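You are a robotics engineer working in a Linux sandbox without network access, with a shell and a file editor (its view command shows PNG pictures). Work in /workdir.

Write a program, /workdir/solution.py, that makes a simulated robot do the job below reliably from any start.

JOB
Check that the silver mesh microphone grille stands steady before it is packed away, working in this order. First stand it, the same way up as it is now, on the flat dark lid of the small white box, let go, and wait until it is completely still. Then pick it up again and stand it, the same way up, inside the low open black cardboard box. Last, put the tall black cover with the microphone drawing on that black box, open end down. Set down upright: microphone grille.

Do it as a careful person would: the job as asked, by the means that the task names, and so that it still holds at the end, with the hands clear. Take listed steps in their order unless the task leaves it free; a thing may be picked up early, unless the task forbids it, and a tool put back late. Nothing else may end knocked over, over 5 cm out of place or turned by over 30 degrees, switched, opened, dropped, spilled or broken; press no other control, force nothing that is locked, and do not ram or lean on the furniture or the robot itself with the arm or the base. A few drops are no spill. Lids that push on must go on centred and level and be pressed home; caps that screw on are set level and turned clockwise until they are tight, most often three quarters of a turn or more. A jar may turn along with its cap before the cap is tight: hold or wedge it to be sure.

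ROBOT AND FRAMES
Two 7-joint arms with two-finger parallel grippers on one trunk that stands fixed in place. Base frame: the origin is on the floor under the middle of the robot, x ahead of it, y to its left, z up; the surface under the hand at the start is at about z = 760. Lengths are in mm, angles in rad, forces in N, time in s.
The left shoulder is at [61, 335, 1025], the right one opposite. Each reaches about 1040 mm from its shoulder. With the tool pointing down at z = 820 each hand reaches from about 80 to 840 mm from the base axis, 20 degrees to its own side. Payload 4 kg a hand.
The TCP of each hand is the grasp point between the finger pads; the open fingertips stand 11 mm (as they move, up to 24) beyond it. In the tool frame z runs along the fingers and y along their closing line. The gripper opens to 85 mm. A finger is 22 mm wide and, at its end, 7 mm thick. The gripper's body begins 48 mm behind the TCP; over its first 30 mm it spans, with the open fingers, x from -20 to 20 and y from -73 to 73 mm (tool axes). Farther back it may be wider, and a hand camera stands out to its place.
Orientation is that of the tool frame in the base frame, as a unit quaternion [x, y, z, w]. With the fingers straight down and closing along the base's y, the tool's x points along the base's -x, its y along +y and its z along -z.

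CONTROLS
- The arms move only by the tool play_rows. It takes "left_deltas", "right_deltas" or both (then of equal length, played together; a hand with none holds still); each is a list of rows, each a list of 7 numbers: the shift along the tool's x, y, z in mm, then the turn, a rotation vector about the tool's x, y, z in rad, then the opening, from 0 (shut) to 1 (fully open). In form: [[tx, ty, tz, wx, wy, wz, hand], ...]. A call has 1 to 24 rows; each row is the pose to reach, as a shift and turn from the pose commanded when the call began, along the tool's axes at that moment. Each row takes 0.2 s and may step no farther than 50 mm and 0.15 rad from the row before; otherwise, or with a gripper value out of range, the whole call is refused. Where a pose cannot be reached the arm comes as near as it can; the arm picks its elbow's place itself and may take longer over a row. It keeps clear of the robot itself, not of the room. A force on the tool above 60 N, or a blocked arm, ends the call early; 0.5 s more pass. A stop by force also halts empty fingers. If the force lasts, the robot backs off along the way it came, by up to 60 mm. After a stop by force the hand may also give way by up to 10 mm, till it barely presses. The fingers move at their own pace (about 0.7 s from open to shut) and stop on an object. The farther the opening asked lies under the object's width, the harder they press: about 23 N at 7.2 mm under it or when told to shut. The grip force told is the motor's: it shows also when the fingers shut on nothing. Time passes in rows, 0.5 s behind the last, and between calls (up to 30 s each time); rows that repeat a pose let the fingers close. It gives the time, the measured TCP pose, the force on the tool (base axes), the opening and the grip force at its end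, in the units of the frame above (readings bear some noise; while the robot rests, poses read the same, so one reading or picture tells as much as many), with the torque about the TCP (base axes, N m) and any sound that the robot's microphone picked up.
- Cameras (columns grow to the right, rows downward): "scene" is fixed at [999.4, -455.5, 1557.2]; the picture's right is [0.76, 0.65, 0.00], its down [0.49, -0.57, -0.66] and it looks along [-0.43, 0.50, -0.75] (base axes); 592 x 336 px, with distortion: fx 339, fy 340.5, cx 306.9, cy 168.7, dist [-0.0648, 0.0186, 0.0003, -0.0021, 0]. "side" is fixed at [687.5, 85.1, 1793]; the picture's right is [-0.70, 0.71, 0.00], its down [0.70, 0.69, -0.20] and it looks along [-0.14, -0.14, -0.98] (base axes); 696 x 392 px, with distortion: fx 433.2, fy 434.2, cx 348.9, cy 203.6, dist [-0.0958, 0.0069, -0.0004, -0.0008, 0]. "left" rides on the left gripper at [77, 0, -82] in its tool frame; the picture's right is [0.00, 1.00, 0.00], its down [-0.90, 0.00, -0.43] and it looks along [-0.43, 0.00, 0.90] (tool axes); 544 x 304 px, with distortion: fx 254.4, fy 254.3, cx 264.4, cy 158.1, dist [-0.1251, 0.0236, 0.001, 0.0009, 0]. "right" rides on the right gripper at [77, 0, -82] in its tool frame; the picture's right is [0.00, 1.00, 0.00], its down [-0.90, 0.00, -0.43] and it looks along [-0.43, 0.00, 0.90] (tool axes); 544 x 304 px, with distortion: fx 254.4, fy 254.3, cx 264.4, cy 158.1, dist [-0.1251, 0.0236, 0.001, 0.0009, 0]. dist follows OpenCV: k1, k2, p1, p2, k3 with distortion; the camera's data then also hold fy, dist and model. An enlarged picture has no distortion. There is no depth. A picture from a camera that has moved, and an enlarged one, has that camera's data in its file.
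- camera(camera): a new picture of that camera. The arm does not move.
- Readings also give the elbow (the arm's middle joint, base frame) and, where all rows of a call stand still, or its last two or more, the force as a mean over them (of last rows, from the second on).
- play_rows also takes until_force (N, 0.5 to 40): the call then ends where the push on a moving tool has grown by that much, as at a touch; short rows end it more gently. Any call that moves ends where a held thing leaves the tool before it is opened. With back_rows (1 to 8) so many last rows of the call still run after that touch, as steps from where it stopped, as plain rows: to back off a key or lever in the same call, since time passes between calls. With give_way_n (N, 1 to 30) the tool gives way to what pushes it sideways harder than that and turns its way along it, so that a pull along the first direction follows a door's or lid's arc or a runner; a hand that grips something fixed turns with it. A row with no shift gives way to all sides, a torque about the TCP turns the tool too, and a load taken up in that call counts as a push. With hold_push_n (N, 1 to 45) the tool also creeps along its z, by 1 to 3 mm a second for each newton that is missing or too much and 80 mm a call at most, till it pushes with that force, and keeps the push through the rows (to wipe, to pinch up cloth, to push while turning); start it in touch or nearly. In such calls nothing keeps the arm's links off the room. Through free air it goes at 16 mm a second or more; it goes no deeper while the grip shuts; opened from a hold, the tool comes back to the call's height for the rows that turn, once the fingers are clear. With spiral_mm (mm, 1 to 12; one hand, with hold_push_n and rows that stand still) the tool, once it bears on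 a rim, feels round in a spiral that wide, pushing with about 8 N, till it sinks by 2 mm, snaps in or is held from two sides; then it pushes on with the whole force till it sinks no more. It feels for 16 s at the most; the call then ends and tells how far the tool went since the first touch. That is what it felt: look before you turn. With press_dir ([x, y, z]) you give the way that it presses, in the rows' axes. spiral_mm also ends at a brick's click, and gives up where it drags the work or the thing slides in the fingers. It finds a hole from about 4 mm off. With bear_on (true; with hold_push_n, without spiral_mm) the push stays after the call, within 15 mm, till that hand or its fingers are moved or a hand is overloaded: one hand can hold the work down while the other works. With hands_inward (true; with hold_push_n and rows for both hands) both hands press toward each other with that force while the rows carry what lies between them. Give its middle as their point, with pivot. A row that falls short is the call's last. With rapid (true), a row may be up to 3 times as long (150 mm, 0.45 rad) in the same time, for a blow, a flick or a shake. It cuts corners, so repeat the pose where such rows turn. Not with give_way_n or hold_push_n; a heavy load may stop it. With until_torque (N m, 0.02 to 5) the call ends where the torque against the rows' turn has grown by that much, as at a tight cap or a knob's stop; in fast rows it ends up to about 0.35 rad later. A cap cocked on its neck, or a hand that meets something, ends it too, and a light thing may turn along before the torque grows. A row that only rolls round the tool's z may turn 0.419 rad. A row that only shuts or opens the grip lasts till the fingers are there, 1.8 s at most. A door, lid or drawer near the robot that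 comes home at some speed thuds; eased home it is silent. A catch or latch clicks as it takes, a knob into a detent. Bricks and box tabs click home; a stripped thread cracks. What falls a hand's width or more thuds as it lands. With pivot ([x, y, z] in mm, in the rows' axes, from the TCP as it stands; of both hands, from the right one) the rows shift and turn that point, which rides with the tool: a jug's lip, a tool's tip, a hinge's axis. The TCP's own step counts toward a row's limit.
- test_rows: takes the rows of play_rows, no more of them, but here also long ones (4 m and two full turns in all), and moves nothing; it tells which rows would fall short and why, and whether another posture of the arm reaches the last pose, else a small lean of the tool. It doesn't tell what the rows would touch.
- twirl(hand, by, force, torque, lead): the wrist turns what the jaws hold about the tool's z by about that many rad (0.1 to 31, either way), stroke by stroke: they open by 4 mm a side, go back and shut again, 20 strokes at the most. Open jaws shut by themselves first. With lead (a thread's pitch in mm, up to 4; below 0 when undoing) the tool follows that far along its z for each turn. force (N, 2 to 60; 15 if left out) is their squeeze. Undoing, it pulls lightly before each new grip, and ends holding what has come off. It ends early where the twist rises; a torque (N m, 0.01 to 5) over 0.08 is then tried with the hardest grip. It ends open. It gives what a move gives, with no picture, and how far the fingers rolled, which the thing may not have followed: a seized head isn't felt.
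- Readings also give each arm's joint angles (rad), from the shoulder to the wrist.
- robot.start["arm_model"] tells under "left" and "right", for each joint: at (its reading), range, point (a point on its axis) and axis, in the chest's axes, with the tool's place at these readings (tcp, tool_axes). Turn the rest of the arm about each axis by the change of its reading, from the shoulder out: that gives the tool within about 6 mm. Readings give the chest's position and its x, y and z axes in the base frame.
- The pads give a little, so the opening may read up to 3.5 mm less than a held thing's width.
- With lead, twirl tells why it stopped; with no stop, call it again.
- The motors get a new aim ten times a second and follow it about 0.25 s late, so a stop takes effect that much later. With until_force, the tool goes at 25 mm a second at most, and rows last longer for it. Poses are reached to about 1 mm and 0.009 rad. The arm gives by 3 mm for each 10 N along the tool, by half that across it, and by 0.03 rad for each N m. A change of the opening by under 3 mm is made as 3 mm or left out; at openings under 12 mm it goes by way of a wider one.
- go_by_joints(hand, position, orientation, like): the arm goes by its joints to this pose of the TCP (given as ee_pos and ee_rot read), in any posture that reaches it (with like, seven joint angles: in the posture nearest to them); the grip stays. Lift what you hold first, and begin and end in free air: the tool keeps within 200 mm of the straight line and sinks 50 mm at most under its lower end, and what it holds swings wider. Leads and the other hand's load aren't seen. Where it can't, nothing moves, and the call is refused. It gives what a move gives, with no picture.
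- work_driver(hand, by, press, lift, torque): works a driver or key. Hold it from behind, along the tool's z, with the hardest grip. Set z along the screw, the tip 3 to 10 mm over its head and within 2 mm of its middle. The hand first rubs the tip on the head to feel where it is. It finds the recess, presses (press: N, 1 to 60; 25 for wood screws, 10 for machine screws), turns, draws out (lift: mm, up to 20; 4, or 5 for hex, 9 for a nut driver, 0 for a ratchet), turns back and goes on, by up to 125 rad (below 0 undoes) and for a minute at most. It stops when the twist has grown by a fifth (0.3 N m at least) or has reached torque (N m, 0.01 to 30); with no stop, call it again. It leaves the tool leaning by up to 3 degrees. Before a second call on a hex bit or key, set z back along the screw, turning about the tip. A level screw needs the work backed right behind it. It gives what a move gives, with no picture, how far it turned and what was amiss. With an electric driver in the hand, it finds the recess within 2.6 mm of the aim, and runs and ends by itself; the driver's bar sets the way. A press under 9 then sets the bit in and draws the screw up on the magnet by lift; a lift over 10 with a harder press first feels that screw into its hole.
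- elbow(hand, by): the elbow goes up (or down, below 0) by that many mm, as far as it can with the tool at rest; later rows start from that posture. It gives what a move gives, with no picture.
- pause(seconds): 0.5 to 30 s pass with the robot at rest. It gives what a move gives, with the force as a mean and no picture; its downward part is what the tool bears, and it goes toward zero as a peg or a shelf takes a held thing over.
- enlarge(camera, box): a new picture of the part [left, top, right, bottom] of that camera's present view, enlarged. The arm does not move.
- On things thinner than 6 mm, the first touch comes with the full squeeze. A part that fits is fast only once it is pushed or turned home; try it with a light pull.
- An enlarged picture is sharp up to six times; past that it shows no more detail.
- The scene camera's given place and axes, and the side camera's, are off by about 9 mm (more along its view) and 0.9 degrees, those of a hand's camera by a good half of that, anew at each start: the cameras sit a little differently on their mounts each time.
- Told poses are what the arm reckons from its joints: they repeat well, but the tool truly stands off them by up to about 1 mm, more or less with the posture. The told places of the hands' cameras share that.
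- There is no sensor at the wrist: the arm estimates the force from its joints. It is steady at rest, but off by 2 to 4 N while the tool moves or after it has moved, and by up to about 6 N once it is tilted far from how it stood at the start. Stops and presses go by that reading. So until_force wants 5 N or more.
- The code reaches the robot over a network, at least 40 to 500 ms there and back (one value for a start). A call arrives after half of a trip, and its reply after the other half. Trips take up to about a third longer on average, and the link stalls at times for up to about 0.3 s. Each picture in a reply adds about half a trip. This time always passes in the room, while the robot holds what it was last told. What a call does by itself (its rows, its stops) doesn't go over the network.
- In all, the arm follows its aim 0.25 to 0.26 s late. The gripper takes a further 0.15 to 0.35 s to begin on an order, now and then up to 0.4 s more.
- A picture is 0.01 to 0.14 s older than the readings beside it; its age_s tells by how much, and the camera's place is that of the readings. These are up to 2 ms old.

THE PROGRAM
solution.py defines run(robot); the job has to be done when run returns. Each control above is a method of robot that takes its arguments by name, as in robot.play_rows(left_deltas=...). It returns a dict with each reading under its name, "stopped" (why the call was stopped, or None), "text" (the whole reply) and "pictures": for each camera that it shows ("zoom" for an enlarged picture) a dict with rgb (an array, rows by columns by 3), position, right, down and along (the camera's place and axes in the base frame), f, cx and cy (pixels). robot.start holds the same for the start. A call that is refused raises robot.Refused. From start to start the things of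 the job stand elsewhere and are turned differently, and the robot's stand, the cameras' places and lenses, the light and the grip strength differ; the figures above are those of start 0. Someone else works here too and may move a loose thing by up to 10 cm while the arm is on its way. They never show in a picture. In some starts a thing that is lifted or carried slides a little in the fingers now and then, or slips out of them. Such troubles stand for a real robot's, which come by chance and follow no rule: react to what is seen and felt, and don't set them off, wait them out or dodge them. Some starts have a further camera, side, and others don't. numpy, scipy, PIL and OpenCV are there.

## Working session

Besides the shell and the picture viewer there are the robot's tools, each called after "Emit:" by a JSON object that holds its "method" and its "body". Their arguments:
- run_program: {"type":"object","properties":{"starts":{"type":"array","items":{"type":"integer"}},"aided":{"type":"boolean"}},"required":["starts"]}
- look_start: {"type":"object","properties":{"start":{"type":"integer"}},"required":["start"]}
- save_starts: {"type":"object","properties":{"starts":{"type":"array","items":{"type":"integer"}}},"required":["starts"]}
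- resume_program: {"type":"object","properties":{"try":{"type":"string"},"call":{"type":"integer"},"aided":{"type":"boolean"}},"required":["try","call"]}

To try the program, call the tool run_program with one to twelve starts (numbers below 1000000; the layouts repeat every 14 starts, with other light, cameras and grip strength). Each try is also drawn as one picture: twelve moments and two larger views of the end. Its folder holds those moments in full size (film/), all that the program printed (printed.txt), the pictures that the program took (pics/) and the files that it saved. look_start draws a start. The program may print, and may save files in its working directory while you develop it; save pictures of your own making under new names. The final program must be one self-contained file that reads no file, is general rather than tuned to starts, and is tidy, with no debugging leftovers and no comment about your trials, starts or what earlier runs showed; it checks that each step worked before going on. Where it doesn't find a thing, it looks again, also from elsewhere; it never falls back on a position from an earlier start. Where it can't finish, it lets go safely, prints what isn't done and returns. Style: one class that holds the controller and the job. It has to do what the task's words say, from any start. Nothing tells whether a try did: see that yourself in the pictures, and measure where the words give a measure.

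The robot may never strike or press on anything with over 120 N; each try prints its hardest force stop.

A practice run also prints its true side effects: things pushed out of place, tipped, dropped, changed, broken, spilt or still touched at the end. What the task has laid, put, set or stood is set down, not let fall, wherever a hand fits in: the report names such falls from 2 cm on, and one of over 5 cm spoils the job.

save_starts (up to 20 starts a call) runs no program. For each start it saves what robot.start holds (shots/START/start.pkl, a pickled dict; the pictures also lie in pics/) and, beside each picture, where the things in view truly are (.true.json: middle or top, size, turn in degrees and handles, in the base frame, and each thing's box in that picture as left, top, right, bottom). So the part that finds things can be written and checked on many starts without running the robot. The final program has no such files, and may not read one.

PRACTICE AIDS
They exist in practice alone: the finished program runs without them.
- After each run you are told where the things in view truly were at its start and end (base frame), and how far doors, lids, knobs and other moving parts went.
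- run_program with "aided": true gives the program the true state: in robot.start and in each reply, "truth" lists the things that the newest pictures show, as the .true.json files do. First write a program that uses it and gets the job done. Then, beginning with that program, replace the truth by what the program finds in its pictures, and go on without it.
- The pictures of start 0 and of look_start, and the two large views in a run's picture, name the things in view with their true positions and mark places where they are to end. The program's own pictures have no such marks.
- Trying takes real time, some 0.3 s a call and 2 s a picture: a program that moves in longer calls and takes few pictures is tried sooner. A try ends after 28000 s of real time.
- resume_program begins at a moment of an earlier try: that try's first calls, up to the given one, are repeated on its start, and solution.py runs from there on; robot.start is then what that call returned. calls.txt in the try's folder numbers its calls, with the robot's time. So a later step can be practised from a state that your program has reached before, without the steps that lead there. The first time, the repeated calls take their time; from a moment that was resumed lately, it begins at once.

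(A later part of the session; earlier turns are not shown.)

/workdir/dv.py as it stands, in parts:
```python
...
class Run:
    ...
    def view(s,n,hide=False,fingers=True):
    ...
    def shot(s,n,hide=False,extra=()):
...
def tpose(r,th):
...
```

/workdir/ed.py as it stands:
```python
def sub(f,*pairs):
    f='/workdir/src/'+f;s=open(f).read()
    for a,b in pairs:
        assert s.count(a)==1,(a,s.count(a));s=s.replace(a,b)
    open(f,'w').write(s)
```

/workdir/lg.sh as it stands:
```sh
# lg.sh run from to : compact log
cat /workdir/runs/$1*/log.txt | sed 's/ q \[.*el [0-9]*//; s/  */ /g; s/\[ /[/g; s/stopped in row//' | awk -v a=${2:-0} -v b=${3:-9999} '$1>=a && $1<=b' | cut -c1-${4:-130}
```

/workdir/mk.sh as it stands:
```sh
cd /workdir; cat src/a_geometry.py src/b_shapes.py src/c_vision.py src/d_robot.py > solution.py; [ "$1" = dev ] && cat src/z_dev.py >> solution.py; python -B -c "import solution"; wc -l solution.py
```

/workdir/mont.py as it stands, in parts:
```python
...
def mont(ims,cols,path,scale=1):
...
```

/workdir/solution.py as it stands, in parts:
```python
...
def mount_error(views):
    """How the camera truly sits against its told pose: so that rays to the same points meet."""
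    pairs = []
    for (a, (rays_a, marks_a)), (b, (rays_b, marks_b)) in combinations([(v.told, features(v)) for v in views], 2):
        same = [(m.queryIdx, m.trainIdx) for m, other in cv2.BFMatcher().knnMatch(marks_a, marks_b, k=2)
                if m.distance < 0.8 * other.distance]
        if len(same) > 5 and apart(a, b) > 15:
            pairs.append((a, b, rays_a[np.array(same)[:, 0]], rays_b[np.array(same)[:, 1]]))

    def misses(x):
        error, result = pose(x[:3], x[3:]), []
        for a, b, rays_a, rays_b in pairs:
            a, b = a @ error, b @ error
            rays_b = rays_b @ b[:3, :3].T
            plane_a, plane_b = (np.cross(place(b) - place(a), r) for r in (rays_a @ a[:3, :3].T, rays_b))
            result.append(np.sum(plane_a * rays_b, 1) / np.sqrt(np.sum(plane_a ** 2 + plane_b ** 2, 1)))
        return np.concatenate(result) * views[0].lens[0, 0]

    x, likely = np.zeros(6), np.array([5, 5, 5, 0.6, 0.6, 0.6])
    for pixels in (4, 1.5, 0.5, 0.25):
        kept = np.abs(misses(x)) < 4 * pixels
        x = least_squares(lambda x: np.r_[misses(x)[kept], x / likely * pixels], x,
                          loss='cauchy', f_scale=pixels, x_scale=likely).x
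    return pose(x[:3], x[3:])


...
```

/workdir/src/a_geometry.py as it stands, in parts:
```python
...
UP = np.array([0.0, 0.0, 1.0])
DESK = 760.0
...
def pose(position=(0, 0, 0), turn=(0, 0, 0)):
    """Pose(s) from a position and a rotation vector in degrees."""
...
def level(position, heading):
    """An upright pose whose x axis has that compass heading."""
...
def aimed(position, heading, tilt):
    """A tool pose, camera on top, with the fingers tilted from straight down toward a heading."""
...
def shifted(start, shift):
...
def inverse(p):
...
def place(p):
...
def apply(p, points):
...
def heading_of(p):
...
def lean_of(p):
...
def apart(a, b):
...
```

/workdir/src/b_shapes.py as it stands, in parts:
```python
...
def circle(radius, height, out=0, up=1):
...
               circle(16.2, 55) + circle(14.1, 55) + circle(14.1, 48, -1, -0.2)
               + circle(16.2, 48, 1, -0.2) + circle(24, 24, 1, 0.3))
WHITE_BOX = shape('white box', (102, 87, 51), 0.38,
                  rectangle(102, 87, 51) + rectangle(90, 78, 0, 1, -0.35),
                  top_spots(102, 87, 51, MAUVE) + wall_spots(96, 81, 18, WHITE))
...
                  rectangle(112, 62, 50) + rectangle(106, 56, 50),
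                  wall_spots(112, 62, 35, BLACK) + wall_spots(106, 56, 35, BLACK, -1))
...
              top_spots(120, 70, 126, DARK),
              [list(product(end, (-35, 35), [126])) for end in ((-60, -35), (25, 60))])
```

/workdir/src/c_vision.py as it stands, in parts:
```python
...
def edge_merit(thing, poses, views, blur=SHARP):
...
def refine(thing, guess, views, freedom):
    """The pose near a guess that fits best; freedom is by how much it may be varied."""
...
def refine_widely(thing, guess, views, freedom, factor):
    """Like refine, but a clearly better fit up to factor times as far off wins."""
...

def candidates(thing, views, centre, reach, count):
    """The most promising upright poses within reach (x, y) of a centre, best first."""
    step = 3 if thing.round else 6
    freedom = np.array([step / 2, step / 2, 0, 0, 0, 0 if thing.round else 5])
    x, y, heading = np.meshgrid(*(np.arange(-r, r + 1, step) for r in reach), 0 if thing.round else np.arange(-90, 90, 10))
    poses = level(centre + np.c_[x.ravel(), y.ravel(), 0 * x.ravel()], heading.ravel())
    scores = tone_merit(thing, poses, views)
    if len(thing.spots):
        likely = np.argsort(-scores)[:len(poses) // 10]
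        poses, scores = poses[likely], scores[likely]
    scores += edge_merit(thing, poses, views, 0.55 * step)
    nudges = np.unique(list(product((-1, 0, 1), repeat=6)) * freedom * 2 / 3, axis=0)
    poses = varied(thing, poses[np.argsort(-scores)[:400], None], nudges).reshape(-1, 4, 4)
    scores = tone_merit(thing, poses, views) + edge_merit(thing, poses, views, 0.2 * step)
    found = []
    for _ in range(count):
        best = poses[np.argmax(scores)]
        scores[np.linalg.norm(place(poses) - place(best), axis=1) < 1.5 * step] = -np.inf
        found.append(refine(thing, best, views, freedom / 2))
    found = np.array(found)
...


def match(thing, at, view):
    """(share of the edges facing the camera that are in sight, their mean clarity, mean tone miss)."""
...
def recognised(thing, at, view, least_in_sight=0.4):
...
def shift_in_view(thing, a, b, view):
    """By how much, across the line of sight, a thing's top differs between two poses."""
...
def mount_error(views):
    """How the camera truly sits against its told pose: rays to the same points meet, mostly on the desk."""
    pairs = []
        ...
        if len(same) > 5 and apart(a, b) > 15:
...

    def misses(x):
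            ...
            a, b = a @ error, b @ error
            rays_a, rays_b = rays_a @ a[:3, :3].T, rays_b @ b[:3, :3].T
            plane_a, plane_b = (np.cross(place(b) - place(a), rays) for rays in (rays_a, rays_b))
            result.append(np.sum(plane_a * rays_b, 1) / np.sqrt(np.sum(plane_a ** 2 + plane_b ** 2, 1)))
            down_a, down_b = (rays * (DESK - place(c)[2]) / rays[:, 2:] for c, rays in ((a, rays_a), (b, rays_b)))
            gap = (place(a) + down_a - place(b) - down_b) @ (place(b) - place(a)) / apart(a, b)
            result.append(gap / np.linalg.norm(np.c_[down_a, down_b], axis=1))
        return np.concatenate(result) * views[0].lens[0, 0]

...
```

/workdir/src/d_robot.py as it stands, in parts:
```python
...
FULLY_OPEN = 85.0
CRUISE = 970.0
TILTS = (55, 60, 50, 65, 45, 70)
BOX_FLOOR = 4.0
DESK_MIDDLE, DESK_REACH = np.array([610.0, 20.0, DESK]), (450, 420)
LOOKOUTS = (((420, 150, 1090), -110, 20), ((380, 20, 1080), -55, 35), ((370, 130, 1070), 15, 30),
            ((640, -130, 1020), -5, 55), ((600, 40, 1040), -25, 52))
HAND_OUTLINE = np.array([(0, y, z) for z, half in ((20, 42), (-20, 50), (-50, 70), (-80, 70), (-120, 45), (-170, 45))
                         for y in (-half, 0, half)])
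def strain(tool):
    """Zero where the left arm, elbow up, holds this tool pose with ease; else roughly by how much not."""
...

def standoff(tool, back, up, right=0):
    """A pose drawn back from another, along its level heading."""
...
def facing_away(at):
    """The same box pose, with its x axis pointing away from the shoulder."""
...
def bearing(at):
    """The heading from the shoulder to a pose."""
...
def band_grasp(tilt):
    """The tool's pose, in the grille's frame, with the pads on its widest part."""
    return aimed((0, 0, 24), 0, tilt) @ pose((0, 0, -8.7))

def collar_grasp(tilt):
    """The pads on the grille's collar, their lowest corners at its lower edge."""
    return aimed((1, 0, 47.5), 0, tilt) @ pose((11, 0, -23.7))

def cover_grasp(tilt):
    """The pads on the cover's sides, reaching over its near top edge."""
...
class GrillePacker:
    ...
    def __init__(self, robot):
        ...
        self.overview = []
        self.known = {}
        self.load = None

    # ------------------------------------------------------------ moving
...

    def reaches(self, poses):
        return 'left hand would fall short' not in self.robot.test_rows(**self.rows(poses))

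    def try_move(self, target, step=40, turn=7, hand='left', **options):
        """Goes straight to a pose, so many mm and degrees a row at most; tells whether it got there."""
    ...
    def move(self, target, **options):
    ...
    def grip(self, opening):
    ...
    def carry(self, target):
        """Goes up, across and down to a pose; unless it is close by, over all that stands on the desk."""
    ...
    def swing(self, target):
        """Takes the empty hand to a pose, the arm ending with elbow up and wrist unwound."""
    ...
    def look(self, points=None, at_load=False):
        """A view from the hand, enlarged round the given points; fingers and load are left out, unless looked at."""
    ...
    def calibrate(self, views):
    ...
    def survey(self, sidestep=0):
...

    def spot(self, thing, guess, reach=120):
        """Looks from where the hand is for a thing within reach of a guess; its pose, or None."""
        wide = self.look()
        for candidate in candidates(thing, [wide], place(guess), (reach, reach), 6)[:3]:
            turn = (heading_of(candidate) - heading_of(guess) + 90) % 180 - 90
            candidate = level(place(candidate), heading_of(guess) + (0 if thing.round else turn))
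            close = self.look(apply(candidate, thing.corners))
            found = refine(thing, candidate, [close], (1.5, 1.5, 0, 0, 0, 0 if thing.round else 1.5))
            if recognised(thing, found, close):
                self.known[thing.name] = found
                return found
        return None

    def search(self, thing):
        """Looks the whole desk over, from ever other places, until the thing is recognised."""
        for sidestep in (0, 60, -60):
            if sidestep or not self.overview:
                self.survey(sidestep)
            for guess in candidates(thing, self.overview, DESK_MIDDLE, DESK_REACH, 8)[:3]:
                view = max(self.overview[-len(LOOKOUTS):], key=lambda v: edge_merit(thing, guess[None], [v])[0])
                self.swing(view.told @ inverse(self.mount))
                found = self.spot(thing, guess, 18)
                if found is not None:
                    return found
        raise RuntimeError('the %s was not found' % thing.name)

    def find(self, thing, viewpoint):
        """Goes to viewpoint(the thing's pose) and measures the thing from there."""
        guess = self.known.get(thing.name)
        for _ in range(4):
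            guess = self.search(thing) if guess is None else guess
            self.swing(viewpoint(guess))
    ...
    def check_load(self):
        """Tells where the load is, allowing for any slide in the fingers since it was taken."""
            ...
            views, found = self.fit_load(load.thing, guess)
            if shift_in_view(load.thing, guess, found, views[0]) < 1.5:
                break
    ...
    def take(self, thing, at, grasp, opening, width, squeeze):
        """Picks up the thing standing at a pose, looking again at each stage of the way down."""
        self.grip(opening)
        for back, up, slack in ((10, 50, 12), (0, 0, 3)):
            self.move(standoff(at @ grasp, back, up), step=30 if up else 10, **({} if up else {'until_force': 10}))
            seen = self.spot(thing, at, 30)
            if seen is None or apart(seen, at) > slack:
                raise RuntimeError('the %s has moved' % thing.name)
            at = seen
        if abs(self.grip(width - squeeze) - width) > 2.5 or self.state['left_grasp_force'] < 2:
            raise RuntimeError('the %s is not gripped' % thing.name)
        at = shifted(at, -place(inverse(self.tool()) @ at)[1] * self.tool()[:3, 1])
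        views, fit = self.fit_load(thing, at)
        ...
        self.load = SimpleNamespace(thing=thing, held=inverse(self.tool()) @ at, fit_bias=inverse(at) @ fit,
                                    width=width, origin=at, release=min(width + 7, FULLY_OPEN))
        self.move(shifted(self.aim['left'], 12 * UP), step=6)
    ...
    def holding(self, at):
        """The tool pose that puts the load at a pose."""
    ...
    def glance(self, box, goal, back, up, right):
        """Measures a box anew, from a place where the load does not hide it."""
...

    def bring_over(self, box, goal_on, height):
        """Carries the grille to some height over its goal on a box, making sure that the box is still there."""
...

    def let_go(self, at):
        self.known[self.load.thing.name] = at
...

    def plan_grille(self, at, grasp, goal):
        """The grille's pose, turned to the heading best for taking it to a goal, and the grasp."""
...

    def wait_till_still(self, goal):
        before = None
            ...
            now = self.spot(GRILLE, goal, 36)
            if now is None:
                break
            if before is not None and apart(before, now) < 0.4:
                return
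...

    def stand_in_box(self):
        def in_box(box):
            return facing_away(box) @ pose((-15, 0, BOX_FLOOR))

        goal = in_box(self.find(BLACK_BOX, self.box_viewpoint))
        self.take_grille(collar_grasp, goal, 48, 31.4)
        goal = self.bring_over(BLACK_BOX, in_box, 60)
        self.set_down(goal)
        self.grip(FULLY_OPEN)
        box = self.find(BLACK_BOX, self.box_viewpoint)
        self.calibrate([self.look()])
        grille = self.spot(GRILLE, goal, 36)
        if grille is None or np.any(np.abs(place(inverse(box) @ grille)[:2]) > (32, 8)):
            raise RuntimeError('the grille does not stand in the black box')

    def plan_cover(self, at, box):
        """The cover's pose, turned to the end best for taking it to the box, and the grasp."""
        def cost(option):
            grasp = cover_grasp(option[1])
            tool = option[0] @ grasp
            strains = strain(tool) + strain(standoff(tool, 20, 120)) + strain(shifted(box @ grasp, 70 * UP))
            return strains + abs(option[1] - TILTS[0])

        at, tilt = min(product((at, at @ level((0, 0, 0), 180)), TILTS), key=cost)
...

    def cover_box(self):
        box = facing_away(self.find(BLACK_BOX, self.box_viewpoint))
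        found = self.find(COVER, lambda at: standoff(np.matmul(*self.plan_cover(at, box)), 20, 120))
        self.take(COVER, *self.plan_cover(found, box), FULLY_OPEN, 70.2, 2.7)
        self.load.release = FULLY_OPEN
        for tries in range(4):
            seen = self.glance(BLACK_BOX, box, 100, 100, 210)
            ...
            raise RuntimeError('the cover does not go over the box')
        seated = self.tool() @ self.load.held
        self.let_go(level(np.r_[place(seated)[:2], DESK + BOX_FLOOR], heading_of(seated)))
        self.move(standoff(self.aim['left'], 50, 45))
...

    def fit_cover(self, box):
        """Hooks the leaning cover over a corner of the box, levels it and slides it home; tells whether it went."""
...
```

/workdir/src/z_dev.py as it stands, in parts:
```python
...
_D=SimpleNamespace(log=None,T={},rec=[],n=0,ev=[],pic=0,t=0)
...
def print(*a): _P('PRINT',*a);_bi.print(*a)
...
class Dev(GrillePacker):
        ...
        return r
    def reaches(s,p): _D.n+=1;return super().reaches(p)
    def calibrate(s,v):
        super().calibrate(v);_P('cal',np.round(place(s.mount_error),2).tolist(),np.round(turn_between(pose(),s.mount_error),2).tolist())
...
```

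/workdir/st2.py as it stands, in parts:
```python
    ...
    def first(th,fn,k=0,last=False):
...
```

```bash
cd /workdir && python - <<'E'
from ed import sub
sub('c_vision.py',
('''rays to the same points meet, mostly on the desk."""''','''so that rays to the same points meet."""'''),
("""            rays_a, rays_b = rays_a @ a[:3, :3].T, rays_b @ b[:3, :3].T
            plane_a, plane_b = (np.cross(place(b) - place(a), rays) for rays in (rays_a, rays_b))
""","""            rays_a, rays_b = rays_a @ a[:3, :3].T, rays_b @ b[:3, :3].T
            plane_a, plane_b = (np.cross(place(b) - place(a), rays) for rays in (rays_a, rays_b))
"""),
("""            down_a, down_b = (rays * (DESK - place(c)[2]) / rays[:, 2:] for c, rays in ((a, rays_a), (b, rays_b)))
            gap = (place(a) + down_a - place(b) - down_b) @ (place(b) - place(a)) / apart(a, b)
            result.append(gap / np.linalg.norm(np.c_[down_a, down_b], axis=1))
""",""))
E
cat > b3.py <<'E'
from dv import *
import sys
def ray(th,at,v):
    d=apply(at,(0,0,55))-place(v.camera);d/=-d[2]
    F=np.array([refine(th,shifted(at,d*k),[v],(.4,.4,0,0,0,0)) for k in np.arange(-6,6.1,1)])
    m=edge_merit(th,F,[v]);k=np.arange(-6,6.1,1);w=np.exp((m-m.max())/.3);return -(k*w).sum()/w.sum()
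for name in sys.argv[1:]:
    R=Run(name);o=[]
    for e in R.ev:
        if e['thing']=='grille' and e['ok'] and e['where']!=['load'] and np.linalg.norm(e['err'][:3])<6 and 'search' not in e['where']:
            v=R.view(e['pic']);o.append('%s%.0f:%.1f'%('L' if place(e['at'])[2]>800 else 'D',apart(v.camera,e['at'])/10,ray(GRILLE,e['at'],v)))
    L=[e for e in R.ev if e['where']==['load'] and e['thing']=='grille' and abs(place(e['at'])[2]-811)<4]
    print(name[-2:],*o[:9],'felt %.1f'%(place(L[0]['at'])[2]-811))
E
(python b3.py 017_start14 017_start16 017_start17 017_start19 017_start20 > o1.txt & python b3.py 017_start21 017_start23 017_start24 017_start25 017_start26 >o2.txt; wait); cat o1.txt o2.txt
```

```text
14 D31:3.7 D19:1.9 D14:0.4 L21:1.8 L21:1.2 L26:2.3 L23:3.0 L18:2.0 D30:1.8 felt 0.5
16 D31:2.0 D19:1.3 D14:0.0 L22:-0.3 L22:-0.1 L26:1.3 L23:1.6 L18:0.7 D30:1.2 felt 0.3
17 D32:4.2 D20:1.6 D15:0.7 L22:0.9 L22:1.0 L27:2.5 L24:2.5 L19:1.9 D31:4.2 felt -0.7
19 D31:1.0 D19:0.3 D14:-0.8 L22:1.5 L22:1.4 L27:3.6 L23:2.1 L18:0.9 D30:3.2 felt 1.3
20 D31:3.4 D19:2.0 D14:-0.5 L21:0.6 L21:0.0 L26:2.8 L23:1.8 L18:1.5 D30:2.3 felt 0.2
21 D31:2.6 D19:3.5 D14:2.9 D32:3.8 D19:3.6 D14:2.9 L21:0.6 L21:0.5 L27:0.7 felt -2.0
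23 D32:3.7 D20:-1.0 D14:-0.3 L22:1.0 L22:0.9 L27:2.1 L24:2.1 L19:1.7 D31:1.2 felt 1.8
24 D31:2.3 D19:1.5 D14:0.4 L21:-1.5 L21:-1.4 L26:0.7 L23:-0.7 L18:-1.1 D30:0.8 felt -1.8
25 D32:3.5 D20:-0.1 D15:-0.2 L22:0.2 L22:-0.1 L27:2.5 L24:1.8 L19:1.1 D31:-0.2 felt 0.1
26 D31:2.1 D19:0.5 D14:0.1 L21:1.4 L21:1.4 L26:3.1 L23:1.9 L18:1.5 D30:3.6 felt 0.3
```

```bash
cd /workdir && for s in 14 16 17 19 20 21 22 23 24 25 26 27; do echo -n "$s: "; sh lg.sh 017_start$s 0 999 | awk '/stand_in_box/{f=1} f&&/play/{if($0~/w 3[0-9]\./&&n<2){if(n==0)printf "%s -> ",p; n++; printf "%s %s w%s %s; ",$6,$14,$16,$17} p=$6" "$14}END{print ""}'; done; cat > t5.py <<'E'
from dv import *
R=Run('017_start23')
E=[e for e in R.ev if e['where']==['load'] and e['thing']=='grille' and R.rec[e['pic']-1]['w']<38];n=E[0]['pic']
print(n,R.rec[n-1]['w']);g=R.rec[n-1]
B=tpose(g,BLACK_BOX)[0]
mont([R.shot(n),R.shot(n-3,extra=[(BLACK_BOX,B)])],2,'v/a.png')
E
python t5.py
```

```text
14: 881.7] 1.5] -> 881.1] 1.8] w30.4 18.7; 893.4] -0.5] w30.4 18.8; 
16: 882.3] -1.8] -> 882. -1.1, ww 32.1; 893.6] -1.9] w32.1 19.8; 
17: 881.6] 0.6] -> 881.8] 0.9] w30.4 19.2; 892.4] 0.1] w30.4 19.4; 
19: 881. -0.1, -> 881.7] 1.0] w32.0 18.2; 893.4] -1.3] w32.0 18.9; 
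20: 880.6] 1.8] -> 880.9] 1.8] w32.0 18.5; 892.7] 1.0] w32.0 19.1; 
21: 881.6] -0.6] -> 882. -1.2, ww 30.8; 893.7] -3.7] w30.8 5.8; 
22: 881.5] 0.4] -> 881.9] 2.2] w30.7 18.1; 892.8] 0.0] w30.7 18.7; 
23: 881.5] 1.8] -> 881.7] 2.3] w30.4 18.7; 893. 0.2, ww 30.4; 
24: 880.9] 1.6] -> 882.2] 1.7] w31.1 17.6; 892.5] -2.3] w31.1 18.0; 
25: 881. 1.3, -> 881.2] 1.0] w30.4 17.4; 893.1] -2.1] w30.4 17.7; 
26: 881. 0.8, -> 881. 1.7, ww 32.0; 893.8] -0.2] w32.0 17.6; 
27: 881.3] 1.4] -> 881.6] 1.5] w31.6 17.2; 891.9] 0.6] w31.6 17.3; 
42 30.4
```

View /workdir/v/a.png

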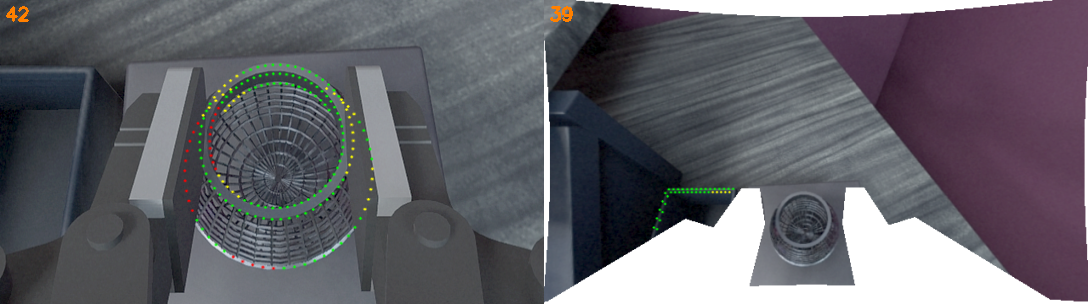

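```bash
cd /workdir && python - <<'E'
from ed import sub
sub('b_shapes.py',
("""circle(16.2, 55) + circle(14.1, 55) + circle(14.1, 48, -1, -0.2)
               + circle(16.2, 48, 1, -0.2)""","""circle(16.35, 55) + circle(14.25, 55) + circle(14.25, 48, -1, -0.2)
               + circle(16.35, 48, 1, -0.2)"""))
sub('c_vision.py',
("def candidates(thing, views, centre, reach, count):","def candidates(thing, views, centre, reach, count, heights=0):"),
('''within reach (x, y) of a centre, best first."""''','''within reach (x, y) of a centre and at such heights over it, best first."""'''),
("""    x, y, heading = np.meshgrid(*(np.arange(-r, r + 1, step) for r in reach), 0 if thing.round else np.arange(-90, 90, 10))
    poses = level(centre + np.c_[x.ravel(), y.ravel(), 0 * x.ravel()], heading.ravel())
""","""    headings = 0 if thing.round else np.arange(-90, 90, 10)
    grid = np.reshape(np.meshgrid(*(np.arange(-r, r + 1, step) for r in reach), heights, headings), (4, -1)).T
    poses = level(centre + grid[:, :3], grid[:, 3])
"""))
s=open('src/d_robot.py').read()
def rep(a,b,new):
    global s
    i=s.index(a);j=s.index(b,i);s=s[:i]+new+s[j:]
rep("    def reaches(self","    def try_move","")
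rep("    def spot(self","    def find(self",'''    def spot(self, thing, guess, reach=120):
        """Looks from where the hand is for a thing within reach of a guess; its pose, or None."""
        wide = self.look()
        for candidate in candidates(thing, [wide], place(guess), (reach, reach), 6)[:3]:
            turn = (heading_of(candidate) - heading_of(guess) + 90) % 180 - 90
            candidate = level(place(candidate), heading_of(guess) + (0 if thing.round else turn))
            close = self.look(apply(candidate, thing.corners))
            found = refine(thing, candidate, [close], (1.5, 1.5, 0, 0, 0, 0 if thing.round else 1.5))
            if thing.round:
                at_any_height = refine_height(thing, found, close)
                found = at_any_height if apart(at_any_height, found) > 7 else found
            if recognised(thing, found, close):
                self.known[thing.name] = found
                return found
        return None

    def search(self, thing):
        """Looks the whole desk over, from ever other places, until the thing is recognised."""
        for sidestep in (0, 60, -60):
            if sidestep or not self.overview:
                self.survey(sidestep)
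            heights = np.arange(0, 52, 10) if thing.round and (sidestep or thing.name in self.handled) else 0
            for guess in candidates(thing, self.overview, DESK_MIDDLE, DESK_REACH, 8, heights)[:3]:
                view = max(self.overview[-len(LOOKOUTS):], key=lambda v: edge_merit(thing, guess[None], [v])[0])
                self.swing(view.told @ inverse(self.mount))
                found = self.spot(thing, guess, 18)
                if found is not None:
                    return found
        raise RuntimeError('the %s was not found' % thing.name)

''')
s=s.replace("        self.known = {}\n","        self.known = {}\n        self.handled = set()\n")
rep("        self.grip(opening)\n        for back, up, slack","        if abs(self.grip(width",'''        self.grip(opening)
        for back, up in ((10, 50), (0, 0), (0, 0)):
            self.move(standoff(at @ grasp, back, up), step=30 if up else 10, **({} if up else {'until_force': 10}))
            before, at = at, self.spot(thing, at, 30)
            if at is None or apart(at, before) > 12:
                raise RuntimeError('the %s has moved' % thing.name)
            if not up and apart(at, before) < 2:
                break
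        self.handled.add(thing.name)
''')
s=s.replace("if shift_in_view(load.thing, guess, found, views[0]) < 1.5:","if shift_in_view(load.thing, guess, found, views[0]) < (1.1 if load.thing.round else 1.5):")
rep("    def bring_over(self","    def let_go(self",'''    def still_there(self, box):
        """Tells whether what shows of a box beside the load is where it was."""
        at = self.known[box.name]
        view = self.look(apply(at, box.corners))
        seen = refine(box, at, [view], (1.5, 1.5, 0, 0, 0, 0.7))
        return recognised(box, seen, view, 0.12) and apart(seen, at) < 3

    def confirm(self, box, goal_on, height):
        """The grille's goal on a box, once the box has been seen twice in the same place."""
        at = self.known[box.name]
        if apart(self.tool(), at) < 200 and self.still_there(box):
            return goal_on(at)
        for _ in range(4):
            self.carry(standoff(self.holding(goal_on(at)), 80, height))
            self.check_load()
            if self.still_there(box):
                return goal_on(at)
            before, at = at, self.glance(box, goal_on(at), 130, height + 30, 110)
            if apart(at, before) < 3:
                return goal_on(at)
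        raise RuntimeError('the %s keeps moving' % box.name)

    def set_down(self, at, height):
        """Lowers the grille from some height over its place till it is felt to stand there, and lets go."""
        for _ in range(3):
            self.carry(self.holding(shifted(at, height * UP)))
            if self.try_move(self.holding(shifted(at, 11 * UP)), step=10, turn=3, until_force=8):
                self.check_load()
                if self.try_move(self.holding(shifted(at, -9 * UP)), step=2.5, turn=2, until_force=5):
                    continue
            felt = self.check_load()
            if abs(place(felt)[2] - place(at)[2]) < 5 and lean_of(felt) < 10:
                return self.let_go(level(place(felt), heading_of(at)))
        raise RuntimeError('the grille did not come down on its place')

''')
rep("    def plan_grille(self","    def wait_till_still",'''    def stands_at(self, box, grille):
        """Tells whether the grille stands on the white box's lid, or on the black box's floor."""
        x, y, z = np.abs(place(inverse(self.known[box.name]) @ grille) - SEAT_HEIGHT[box.name] * UP)
        return x < box.size[0] / 2 - 15 and y < box.size[1] / 2 - 15 and z < 12

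    def plan_grille(self, at, grasp, goal):
        """The grille's pose, turned to the heading best for taking it to a goal, and the grasp."""
        def cost(option):
            heading, tilt = option
            tool = level(place(at), heading) @ grasp(tilt)
            crowding = sum(max(0, 30 - clearance(tool, thing, self.known[thing.name])) for thing in in_the_way)
            strains = strain(tool) + strain(standoff(tool, 50, CRUISE - place(tool)[2])) + strain(goal @ grasp(tilt))
            return 5 * strains + 10 * crowding + abs(heading - heading_of(goal)) + 3 * abs(tilt - TILTS[0])

        boxes = [box for box in (WHITE_BOX, BLACK_BOX) if box.name in self.known]
        in_the_way = [COVER] * (COVER.name in self.known) + boxes * (not any(self.stands_at(box, at) for box in boxes))
        heading, tilt = min(product(heading_of(goal) + np.arange(-130, 70, 10), TILTS), key=cost)
        return level(place(at), heading), grasp(tilt)

    def find_grille(self, goal):
        def viewpoint(at):
            tool = np.matmul(*self.plan_grille(at, band_grasp, goal))
            return standoff(tool, 50, CRUISE - 15 - place(tool)[2])

        at = self.find(GRILLE, viewpoint)
        if self.stands_at(BLACK_BOX, at):
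            at[2, 3] = DESK + BOX_FLOOR
        return at

    def take_grille(self, at, goal, by_collar):
        """Takes the grille by its widest part, or by its collar, which leaves the fingers above the black box."""
        grasp, opening, width = (collar_grasp, 48, 31.4) if by_collar else (band_grasp, 66, 47.4)
        self.take(GRILLE, *self.plan_grille(at, grasp, goal), opening, width, 4)
        self.load.release = width + (7 if by_collar else 17)

    def find_box(self, box):
        return self.find(box, lambda at: standoff(aimed(place(at), bearing(at), TILTS[0]), 100, 180))

    def stand_on_lid(self):
        def on_lid(box):
            return level(place(box) + WHITE_BOX.size[2] * UP, bearing(box))

        goal = on_lid(self.find_box(WHITE_BOX))
        self.calibrate([self.look()])
        at = self.find_grille(goal)
        self.take_grille(at, goal, by_collar=self.stands_at(BLACK_BOX, at))
        self.set_down(self.confirm(WHITE_BOX, on_lid, 35), 25)
        self.move(standoff(self.aim['left'], 40, 40), step=20)
        self.wait_till_still(self.known[GRILLE.name])

''')
s=s.replace("""            if now is None:
                break
""","""            if now is None or not self.stands_at(WHITE_BOX, now):
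                break
""")
rep("    def stand_in_box(self","    def plan_cover",'''    def stand_in_box(self):
        def in_box(box):
            return facing_away(box) @ pose((-15, 0, BOX_FLOOR))

        goal = in_box(self.find_box(BLACK_BOX))
        at = self.find_grille(goal)
        inside = self.stands_at(BLACK_BOX, at)
        if not inside and not self.stands_at(WHITE_BOX, at):
            self.stand_on_lid()
            at = self.find_grille(goal)
        self.take_grille(at, goal, by_collar=True)
        if inside:
            self.set_down(goal, 12)
        else:
            self.set_down(self.confirm(BLACK_BOX, in_box, 60), 59)
        self.grip(FULLY_OPEN)
        self.find_box(BLACK_BOX)
        self.calibrate([self.look()])
        grille = self.spot(GRILLE, self.known[GRILLE.name], 36)
        if grille is None or not self.stands_at(BLACK_BOX, grille):
            raise RuntimeError('the grille does not stand in the black box')

''')
rep("    def cover_box(self","        found = self.find(COVER",'''    def covered(self):
        """Tells whether the cover stands level and all the way down where the black box is."""
        seat = facing_away(self.known[BLACK_BOX.name]) @ pose(BOX_FLOOR * UP)
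        self.swing(standoff(seat @ cover_grasp(TILTS[0]), 50, 70))
        view = self.look(apply(seat, COVER.corners))
        cover = refine_widely(COVER, seat, [view], np.array([3, 2, 2, 1, 1, 1.5]), 2)
        top = apply(inverse(seat) @ cover, COVER.size[2] * UP) - COVER.size[2] * UP
        return recognised(COVER, cover, view) and np.all(np.abs(top) < (15, 12, 6)) and lean_of(cover) < 5

    def cover_box(self):
        if COVER.name in self.handled and self.covered():
            return
        box = facing_away(self.find_box(BLACK_BOX))
''')
rep("        seated = self.tool() @ self.load.held\n","    def fit_cover",'''        self.let_go(box)
        if not self.covered():
            raise RuntimeError('the cover does not sit on the box')

''')
s=s.replace("        self.load.release = FULLY_OPEN\n","").replace("release=min(width + 7, FULLY_OPEN))","release=FULLY_OPEN)")
s=s.replace("BOX_FLOOR = 4.0\n","BOX_FLOOR = 4.0\nSEAT_HEIGHT = {WHITE_BOX.name: WHITE_BOX.size[2], BLACK_BOX.name: BOX_FLOOR}\n")
s=s.replace("def standoff(tool,",'''def clearance(tool, thing, at):
    """About how near the hand comes to a box."""
    outside = np.abs(apply(inverse(at) @ tool, HAND_OUTLINE) - thing.size[2] / 2 * UP) - thing.size / 2 - 20 * UP
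    return np.linalg.norm(np.maximum(outside, 0), axis=1).min()


def standoff(tool,''')
s=s.replace("return aimed((1, 0, 47.5), 0, tilt)","return aimed((1, 0, 47), 0, tilt)").replace("return aimed((0, 0, 24), 0, tilt) @","return aimed((0, 0, 23), 0, tilt) @")
open('src/d_robot.py','w').write(s)
sub('c_vision.py',("def candidates(",'''def refine_height(thing, at, view):
    """The pose along the line of sight at which a thing's size fits best."""
    sight = apply(at, thing.size[2] * UP) - place(view.camera)
    poses = shifted(at, np.outer(np.linspace(-0.16, 0.16, 33), sight))
    return refine(thing, poses[np.argmax(edge_merit(thing, poses, [view]))], [view], (0.7, 0.7, 0.7, 0, 0, 0))


def candidates('''))
sub('z_dev.py',("    def reaches(s,p): _D.n+=1;return super().reaches(p)\n",""))
E
sh mk.sh dev; python - <<'E'
exec(open('/workdir/dv.py').read())
R=Run('017_start22')
for e in R.ev:
    if e['thing']=='grille' and e['where']!=['load'] and e['pic']>45 and e['m'][1]>.42:
        v=R.view(e['pic']);f=refine_height(GRILLE,e['at'],v);t=tpose(v.r,GRILLE)[0]
        print(e['pic'],'d%.0f'%apart(v.camera,t),e['err'][:3].round(0),'%.2f'%e['m'][1],'->',(place(f)-place(t)).round(0),'%.2f'%match(GRILLE,f,v)[1],end=' | ')
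E
```

```text
976 solution.py
50 d313 [ 10. -17.  48.] 0.45 -> [ 11. -16.  46.] 0.45 | 57 d513 [ 4. -0. -4.] 0.61 -> [ 5. -0. -5.] 0.63 | 59 d306 [ 1. -1. -4.] 0.67 -> [-1. -0.  3.] 0.77 | 61 d223 [ 0. -1. -4.] 0.56 -> [-1. -1.  3.] 0.74 | 63 d174 [-0. -1. -4.] 0.58 -> [-1. -1.  3.] 0.80 | 81 d305 [ 2. -1. -4.] 0.70 -> [-1. -0.  4.] 0.78 | 83 d222 [ 1. -2. -4.] 0.57 -> [-0. -1.  3.] 0.76 | 85 d174 [-0. -0. -4.] 0.60 -> [-1. -1.  1.] 0.76 | 106 d437 [ 17.   3. -20.] 0.49 -> [-14.  -1.  16.] 0.55 | 108 d285 [  5.  -5. -20.] 0.45 -> [  3.  -2. -15.] 0.54 | 109 d285 [  4.  -4. -20.] 0.47 -> [  3.  -2. -15.] 0.52 | 110 d285 [  6.  -3. -20.] 0.45 -> [-0.  0.  3.] 0.67 | 121 d438 [ 17.   3. -20.] 0.49 -> [-14.  -0.  18.] 0.54 | 123 d287 [  4.  -5. -20.] 0.45 -> [  4.  -2. -19.] 0.50 | 124 d287 [  4.  -5. -20.] 0.47 -> [  4.  -4. -18.] 0.49 | 132 d436 [ 16.   1. -20.] 0.49 -> [-7. -1.  8.] 0.64 | 134 d286 [  5.  -3. -20.] 0.45 -> [  3.  -2. -15.] 0.54 | 135 d286 [  5.  -5. -20.] 0.46 -> [  4.  -4. -16.] 0.49 | 136 d286 [  7.  -2. -20.] 0.49 -> [  7.  -2. -21.] 0.49 | 138 d206 [  5.  -3. -20.] 0.48 -> [ 0. -1.  1.] 0.68 | 139 d206 [  5.  -3. -20.] 0.47 -> [ 0. -1.  1.] 0.67 | 140 d206 [  5.  -3. -20.] 0.47 -> [ 0. -1.  1.] 0.68 | 144 d287 [  6.  -3. -20.] 0.50 -> [  4.  -3. -18.] 0.54 | 146 d205 [  5.  -2. -20.] 0.47 -> [ 0. -1.  1.] 0.67 | 147 d205 [  5.  -2. -20.] 0.48 -> [ 0. -1.  1.] 0.68 | 148 d205 [  5.  -2. -20.] 0.48 -> [ 0. -1.  0.] 0.68 | 150 d154 [ 13.  -5. -20.] 0.45 -> [ 18.  -6. -32.] 0.49 | 151 d154 [ 10.  -3. -20.] 0.44 -> [  9.  -3. -19.] 0.45 | 152 d154 [ 13.  -6. -20.] 0.44 -> [ 13.  -6. -21.] 0.45 | 
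```

```bash
cd /workdir; wc -l src/*.py; cat mk.sh; cat src/a_geometry.py src/b_shapes.py
```

```text
   72 src/a_geometry.py
   71 src/b_shapes.py
  230 src/c_vision.py
  558 src/d_robot.py
   17 src/x1.py
   45 src/z_dev.py
  993 total
cd /workdir; cat src/a_geometry.py src/b_shapes.py src/c_vision.py src/d_robot.py > solution.py; [ "$1" = dev ] && cat src/z_dev.py >> solution.py; python -B -c "import solution"; wc -l solution.py
"""Stand a microphone grille on a white box, then in its black box, and cover that box.

The left hand does the work and its camera does all the seeing: things are found by fitting
the edges of their known shapes to the pictures.  Lengths are in mm, angles in degrees.
"""
from itertools import combinations, product
from types import SimpleNamespace

import cv2
import numpy as np
from scipy.optimize import least_squares
from scipy.spatial.transform import Rotation

UP = np.array([0.0, 0.0, 1.0])
DESK = 760.0


# ---------------------------------------------------------------- poses (4 x 4, base frame)

def pose(position=(0, 0, 0), turn=(0, 0, 0)):
    """Pose(s) from a position and a rotation vector in degrees."""
    position, turn = np.broadcast_arrays(np.asarray(position, float), np.asarray(turn, float))
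    result = np.tile(np.eye(4), position.shape[:-1] + (1, 1))
    result[..., :3, :3] = Rotation.from_rotvec(np.radians(turn)).as_matrix()
    result[..., :3, 3] = position
    return result


def level(position, heading):
    """An upright pose whose x axis has that compass heading."""
    return pose(position, np.multiply.outer(heading, UP))


def aimed(position, heading, tilt):
    """A tool pose, camera on top, with the fingers tilted from straight down toward a heading."""
    return level(position, heading) @ pose(turn=(0, -tilt, 0)) @ pose(turn=(180, 0, 0))


def shifted(start, shift):
    return pose(shift) @ start


def inverse(p):
    return np.linalg.inv(p)


def place(p):
    return p[..., :3, 3]


def apply(p, points):
    return np.asarray(points, float) @ p[:3, :3].T + place(p)


def heading_of(p):
    return np.degrees(np.arctan2(p[1, 0], p[0, 0]))


def lean_of(p):
    return np.degrees(np.arccos(np.clip(p[2, 2], -1, 1)))


def apart(a, b):
    return np.linalg.norm(place(a) - place(b))


def turn_between(a, b):
    return np.degrees(Rotation.from_matrix(a[:3, :3].T @ b[:3, :3]).as_rotvec())


def between(a, b, part):
    return shifted(a, part * (place(b) - place(a))) @ pose(turn=part * turn_between(a, b))


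# ---------------------------------------------------------------- shapes
# A shape is a set of short edge pieces and of spots of known tone, each with the direction from
# which it can be seen.  Its origin is the middle of its foot, and x runs along its longer side.
# A tone is a range of brightness and of purple tint, in log colours against those of the desk.

ALONG_PIECE = np.linspace(0.1, 0.9, 5)
BRIGHTNESS_AND_TINT = np.array([(1 / 3, 0.5), (1 / 3, -1), (1 / 3, 0.5)], np.float32)
BLACK, DARK = (-3, -0.15, -0.6, 0.15), (-1.6, -0.1, -0.3, 0.15)
MAUVE, WHITE = (-0.7, 0.018, 0.25, 0.1), (0.35, -0.1, 2, 0.1)


def sides(length, width):
    """(first corner, second corner, outward direction) for the four sides of a rectangle."""
    corners = np.array([(1, -1, 0), (1, 1, 0), (-1, 1, 0), (-1, -1, 0)]) * (length / 2, width / 2, 0)
    outward = np.array([(1, 0, 0), (0, 1, 0), (-1, 0, 0), (0, -1, 0)])
    return zip(corners, np.roll(corners, -1, 0), outward)


def line(a, b, facing, pieces):
    return [(a + np.outer((i + ALONG_PIECE) / pieces, b - a), facing) for i in range(pieces)]


def rectangle(length, width, height, out=0, up=1, pieces=3):
    return [piece for a, b, n in sides(length, width)
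            for piece in line(a + height * UP, b + height * UP, out * n + up * UP, pieces)]


def uprights(length, width, height):
    return [piece for a, b, n in sides(length, width) for corner in (a, b)
            for piece in line(corner, corner + height * UP, n - 0.25 * UP, 2)]


def circle(radius, height, out=0, up=1):
    angles = (np.arange(12)[:, None] + ALONG_PIECE) * np.pi / 6
    spokes = np.stack([np.cos(angles), np.sin(angles), 0 * angles], -1)
    return [(radius * s + height * UP, out * s[2] + up * UP) for s in spokes]


def top_spots(length, width, height, tone):
    return [((x * length, y * width, height), UP, tone) for x in (-0.38, 0, 0.38) for y in (-0.33, 0, 0.33)]


def wall_spots(length, width, height, tone, out=1):
    return [(a + part * (b - a) + height * UP, out * n - 0.35 * UP, tone)
            for a, b, n in sides(length, width) for part in (0.15, 0.38, 0.62, 0.85)]


def shape(name, size, least_clarity, pieces, spots=(), details=()):
    edges, edge_facing = (np.array(part) for part in zip(*pieces))
    spots, spot_facing, tones = (np.reshape([spot[i] for spot in spots], (-1, n)) for i, n in enumerate((3, 3, 4)))
    return SimpleNamespace(name=name, size=np.array(size, float), round=size[0] == size[1],
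                           corners=np.array(list(product((-0.5, 0.5), (-0.5, 0.5), (0, 1)))) * size,
                           least_clarity=least_clarity, details=details, edges=edges, edge_facing=edge_facing,
                           spots=spots, spot_facing=spot_facing, tones=tones)


GRILLE = shape('grille', (48, 48, 55), 0.48,
               circle(16.35, 55) + circle(14.25, 55) + circle(14.25, 48, -1, -0.2)
               + circle(16.35, 48, 1, -0.2) + circle(24, 24, 1, 0.3))
WHITE_BOX = shape('white box', (102, 87, 51), 0.38,
                  rectangle(102, 87, 51) + rectangle(90, 78, 0, 1, -0.35),
                  top_spots(102, 87, 51, MAUVE) + wall_spots(96, 81, 18, WHITE))
BLACK_BOX = shape('black box', (112, 62, 50), 0.55,
                  rectangle(112, 62, 50) + rectangle(106, 56, 50),
                  wall_spots(112, 62, 35, BLACK) + wall_spots(106, 56, 35, BLACK, -1))
COVER = shape('cover', (120, 70, 126), 0.48,
              rectangle(119.4, 69.3, 126, pieces=6) + rectangle(120, 70, 0, 1, -0.2) + uprights(120, 70, 126),
              top_spots(120, 70, 126, DARK),
              [list(product(end, (-35, 35), [126])) for end in ((-60, -35), (25, 60))])
```

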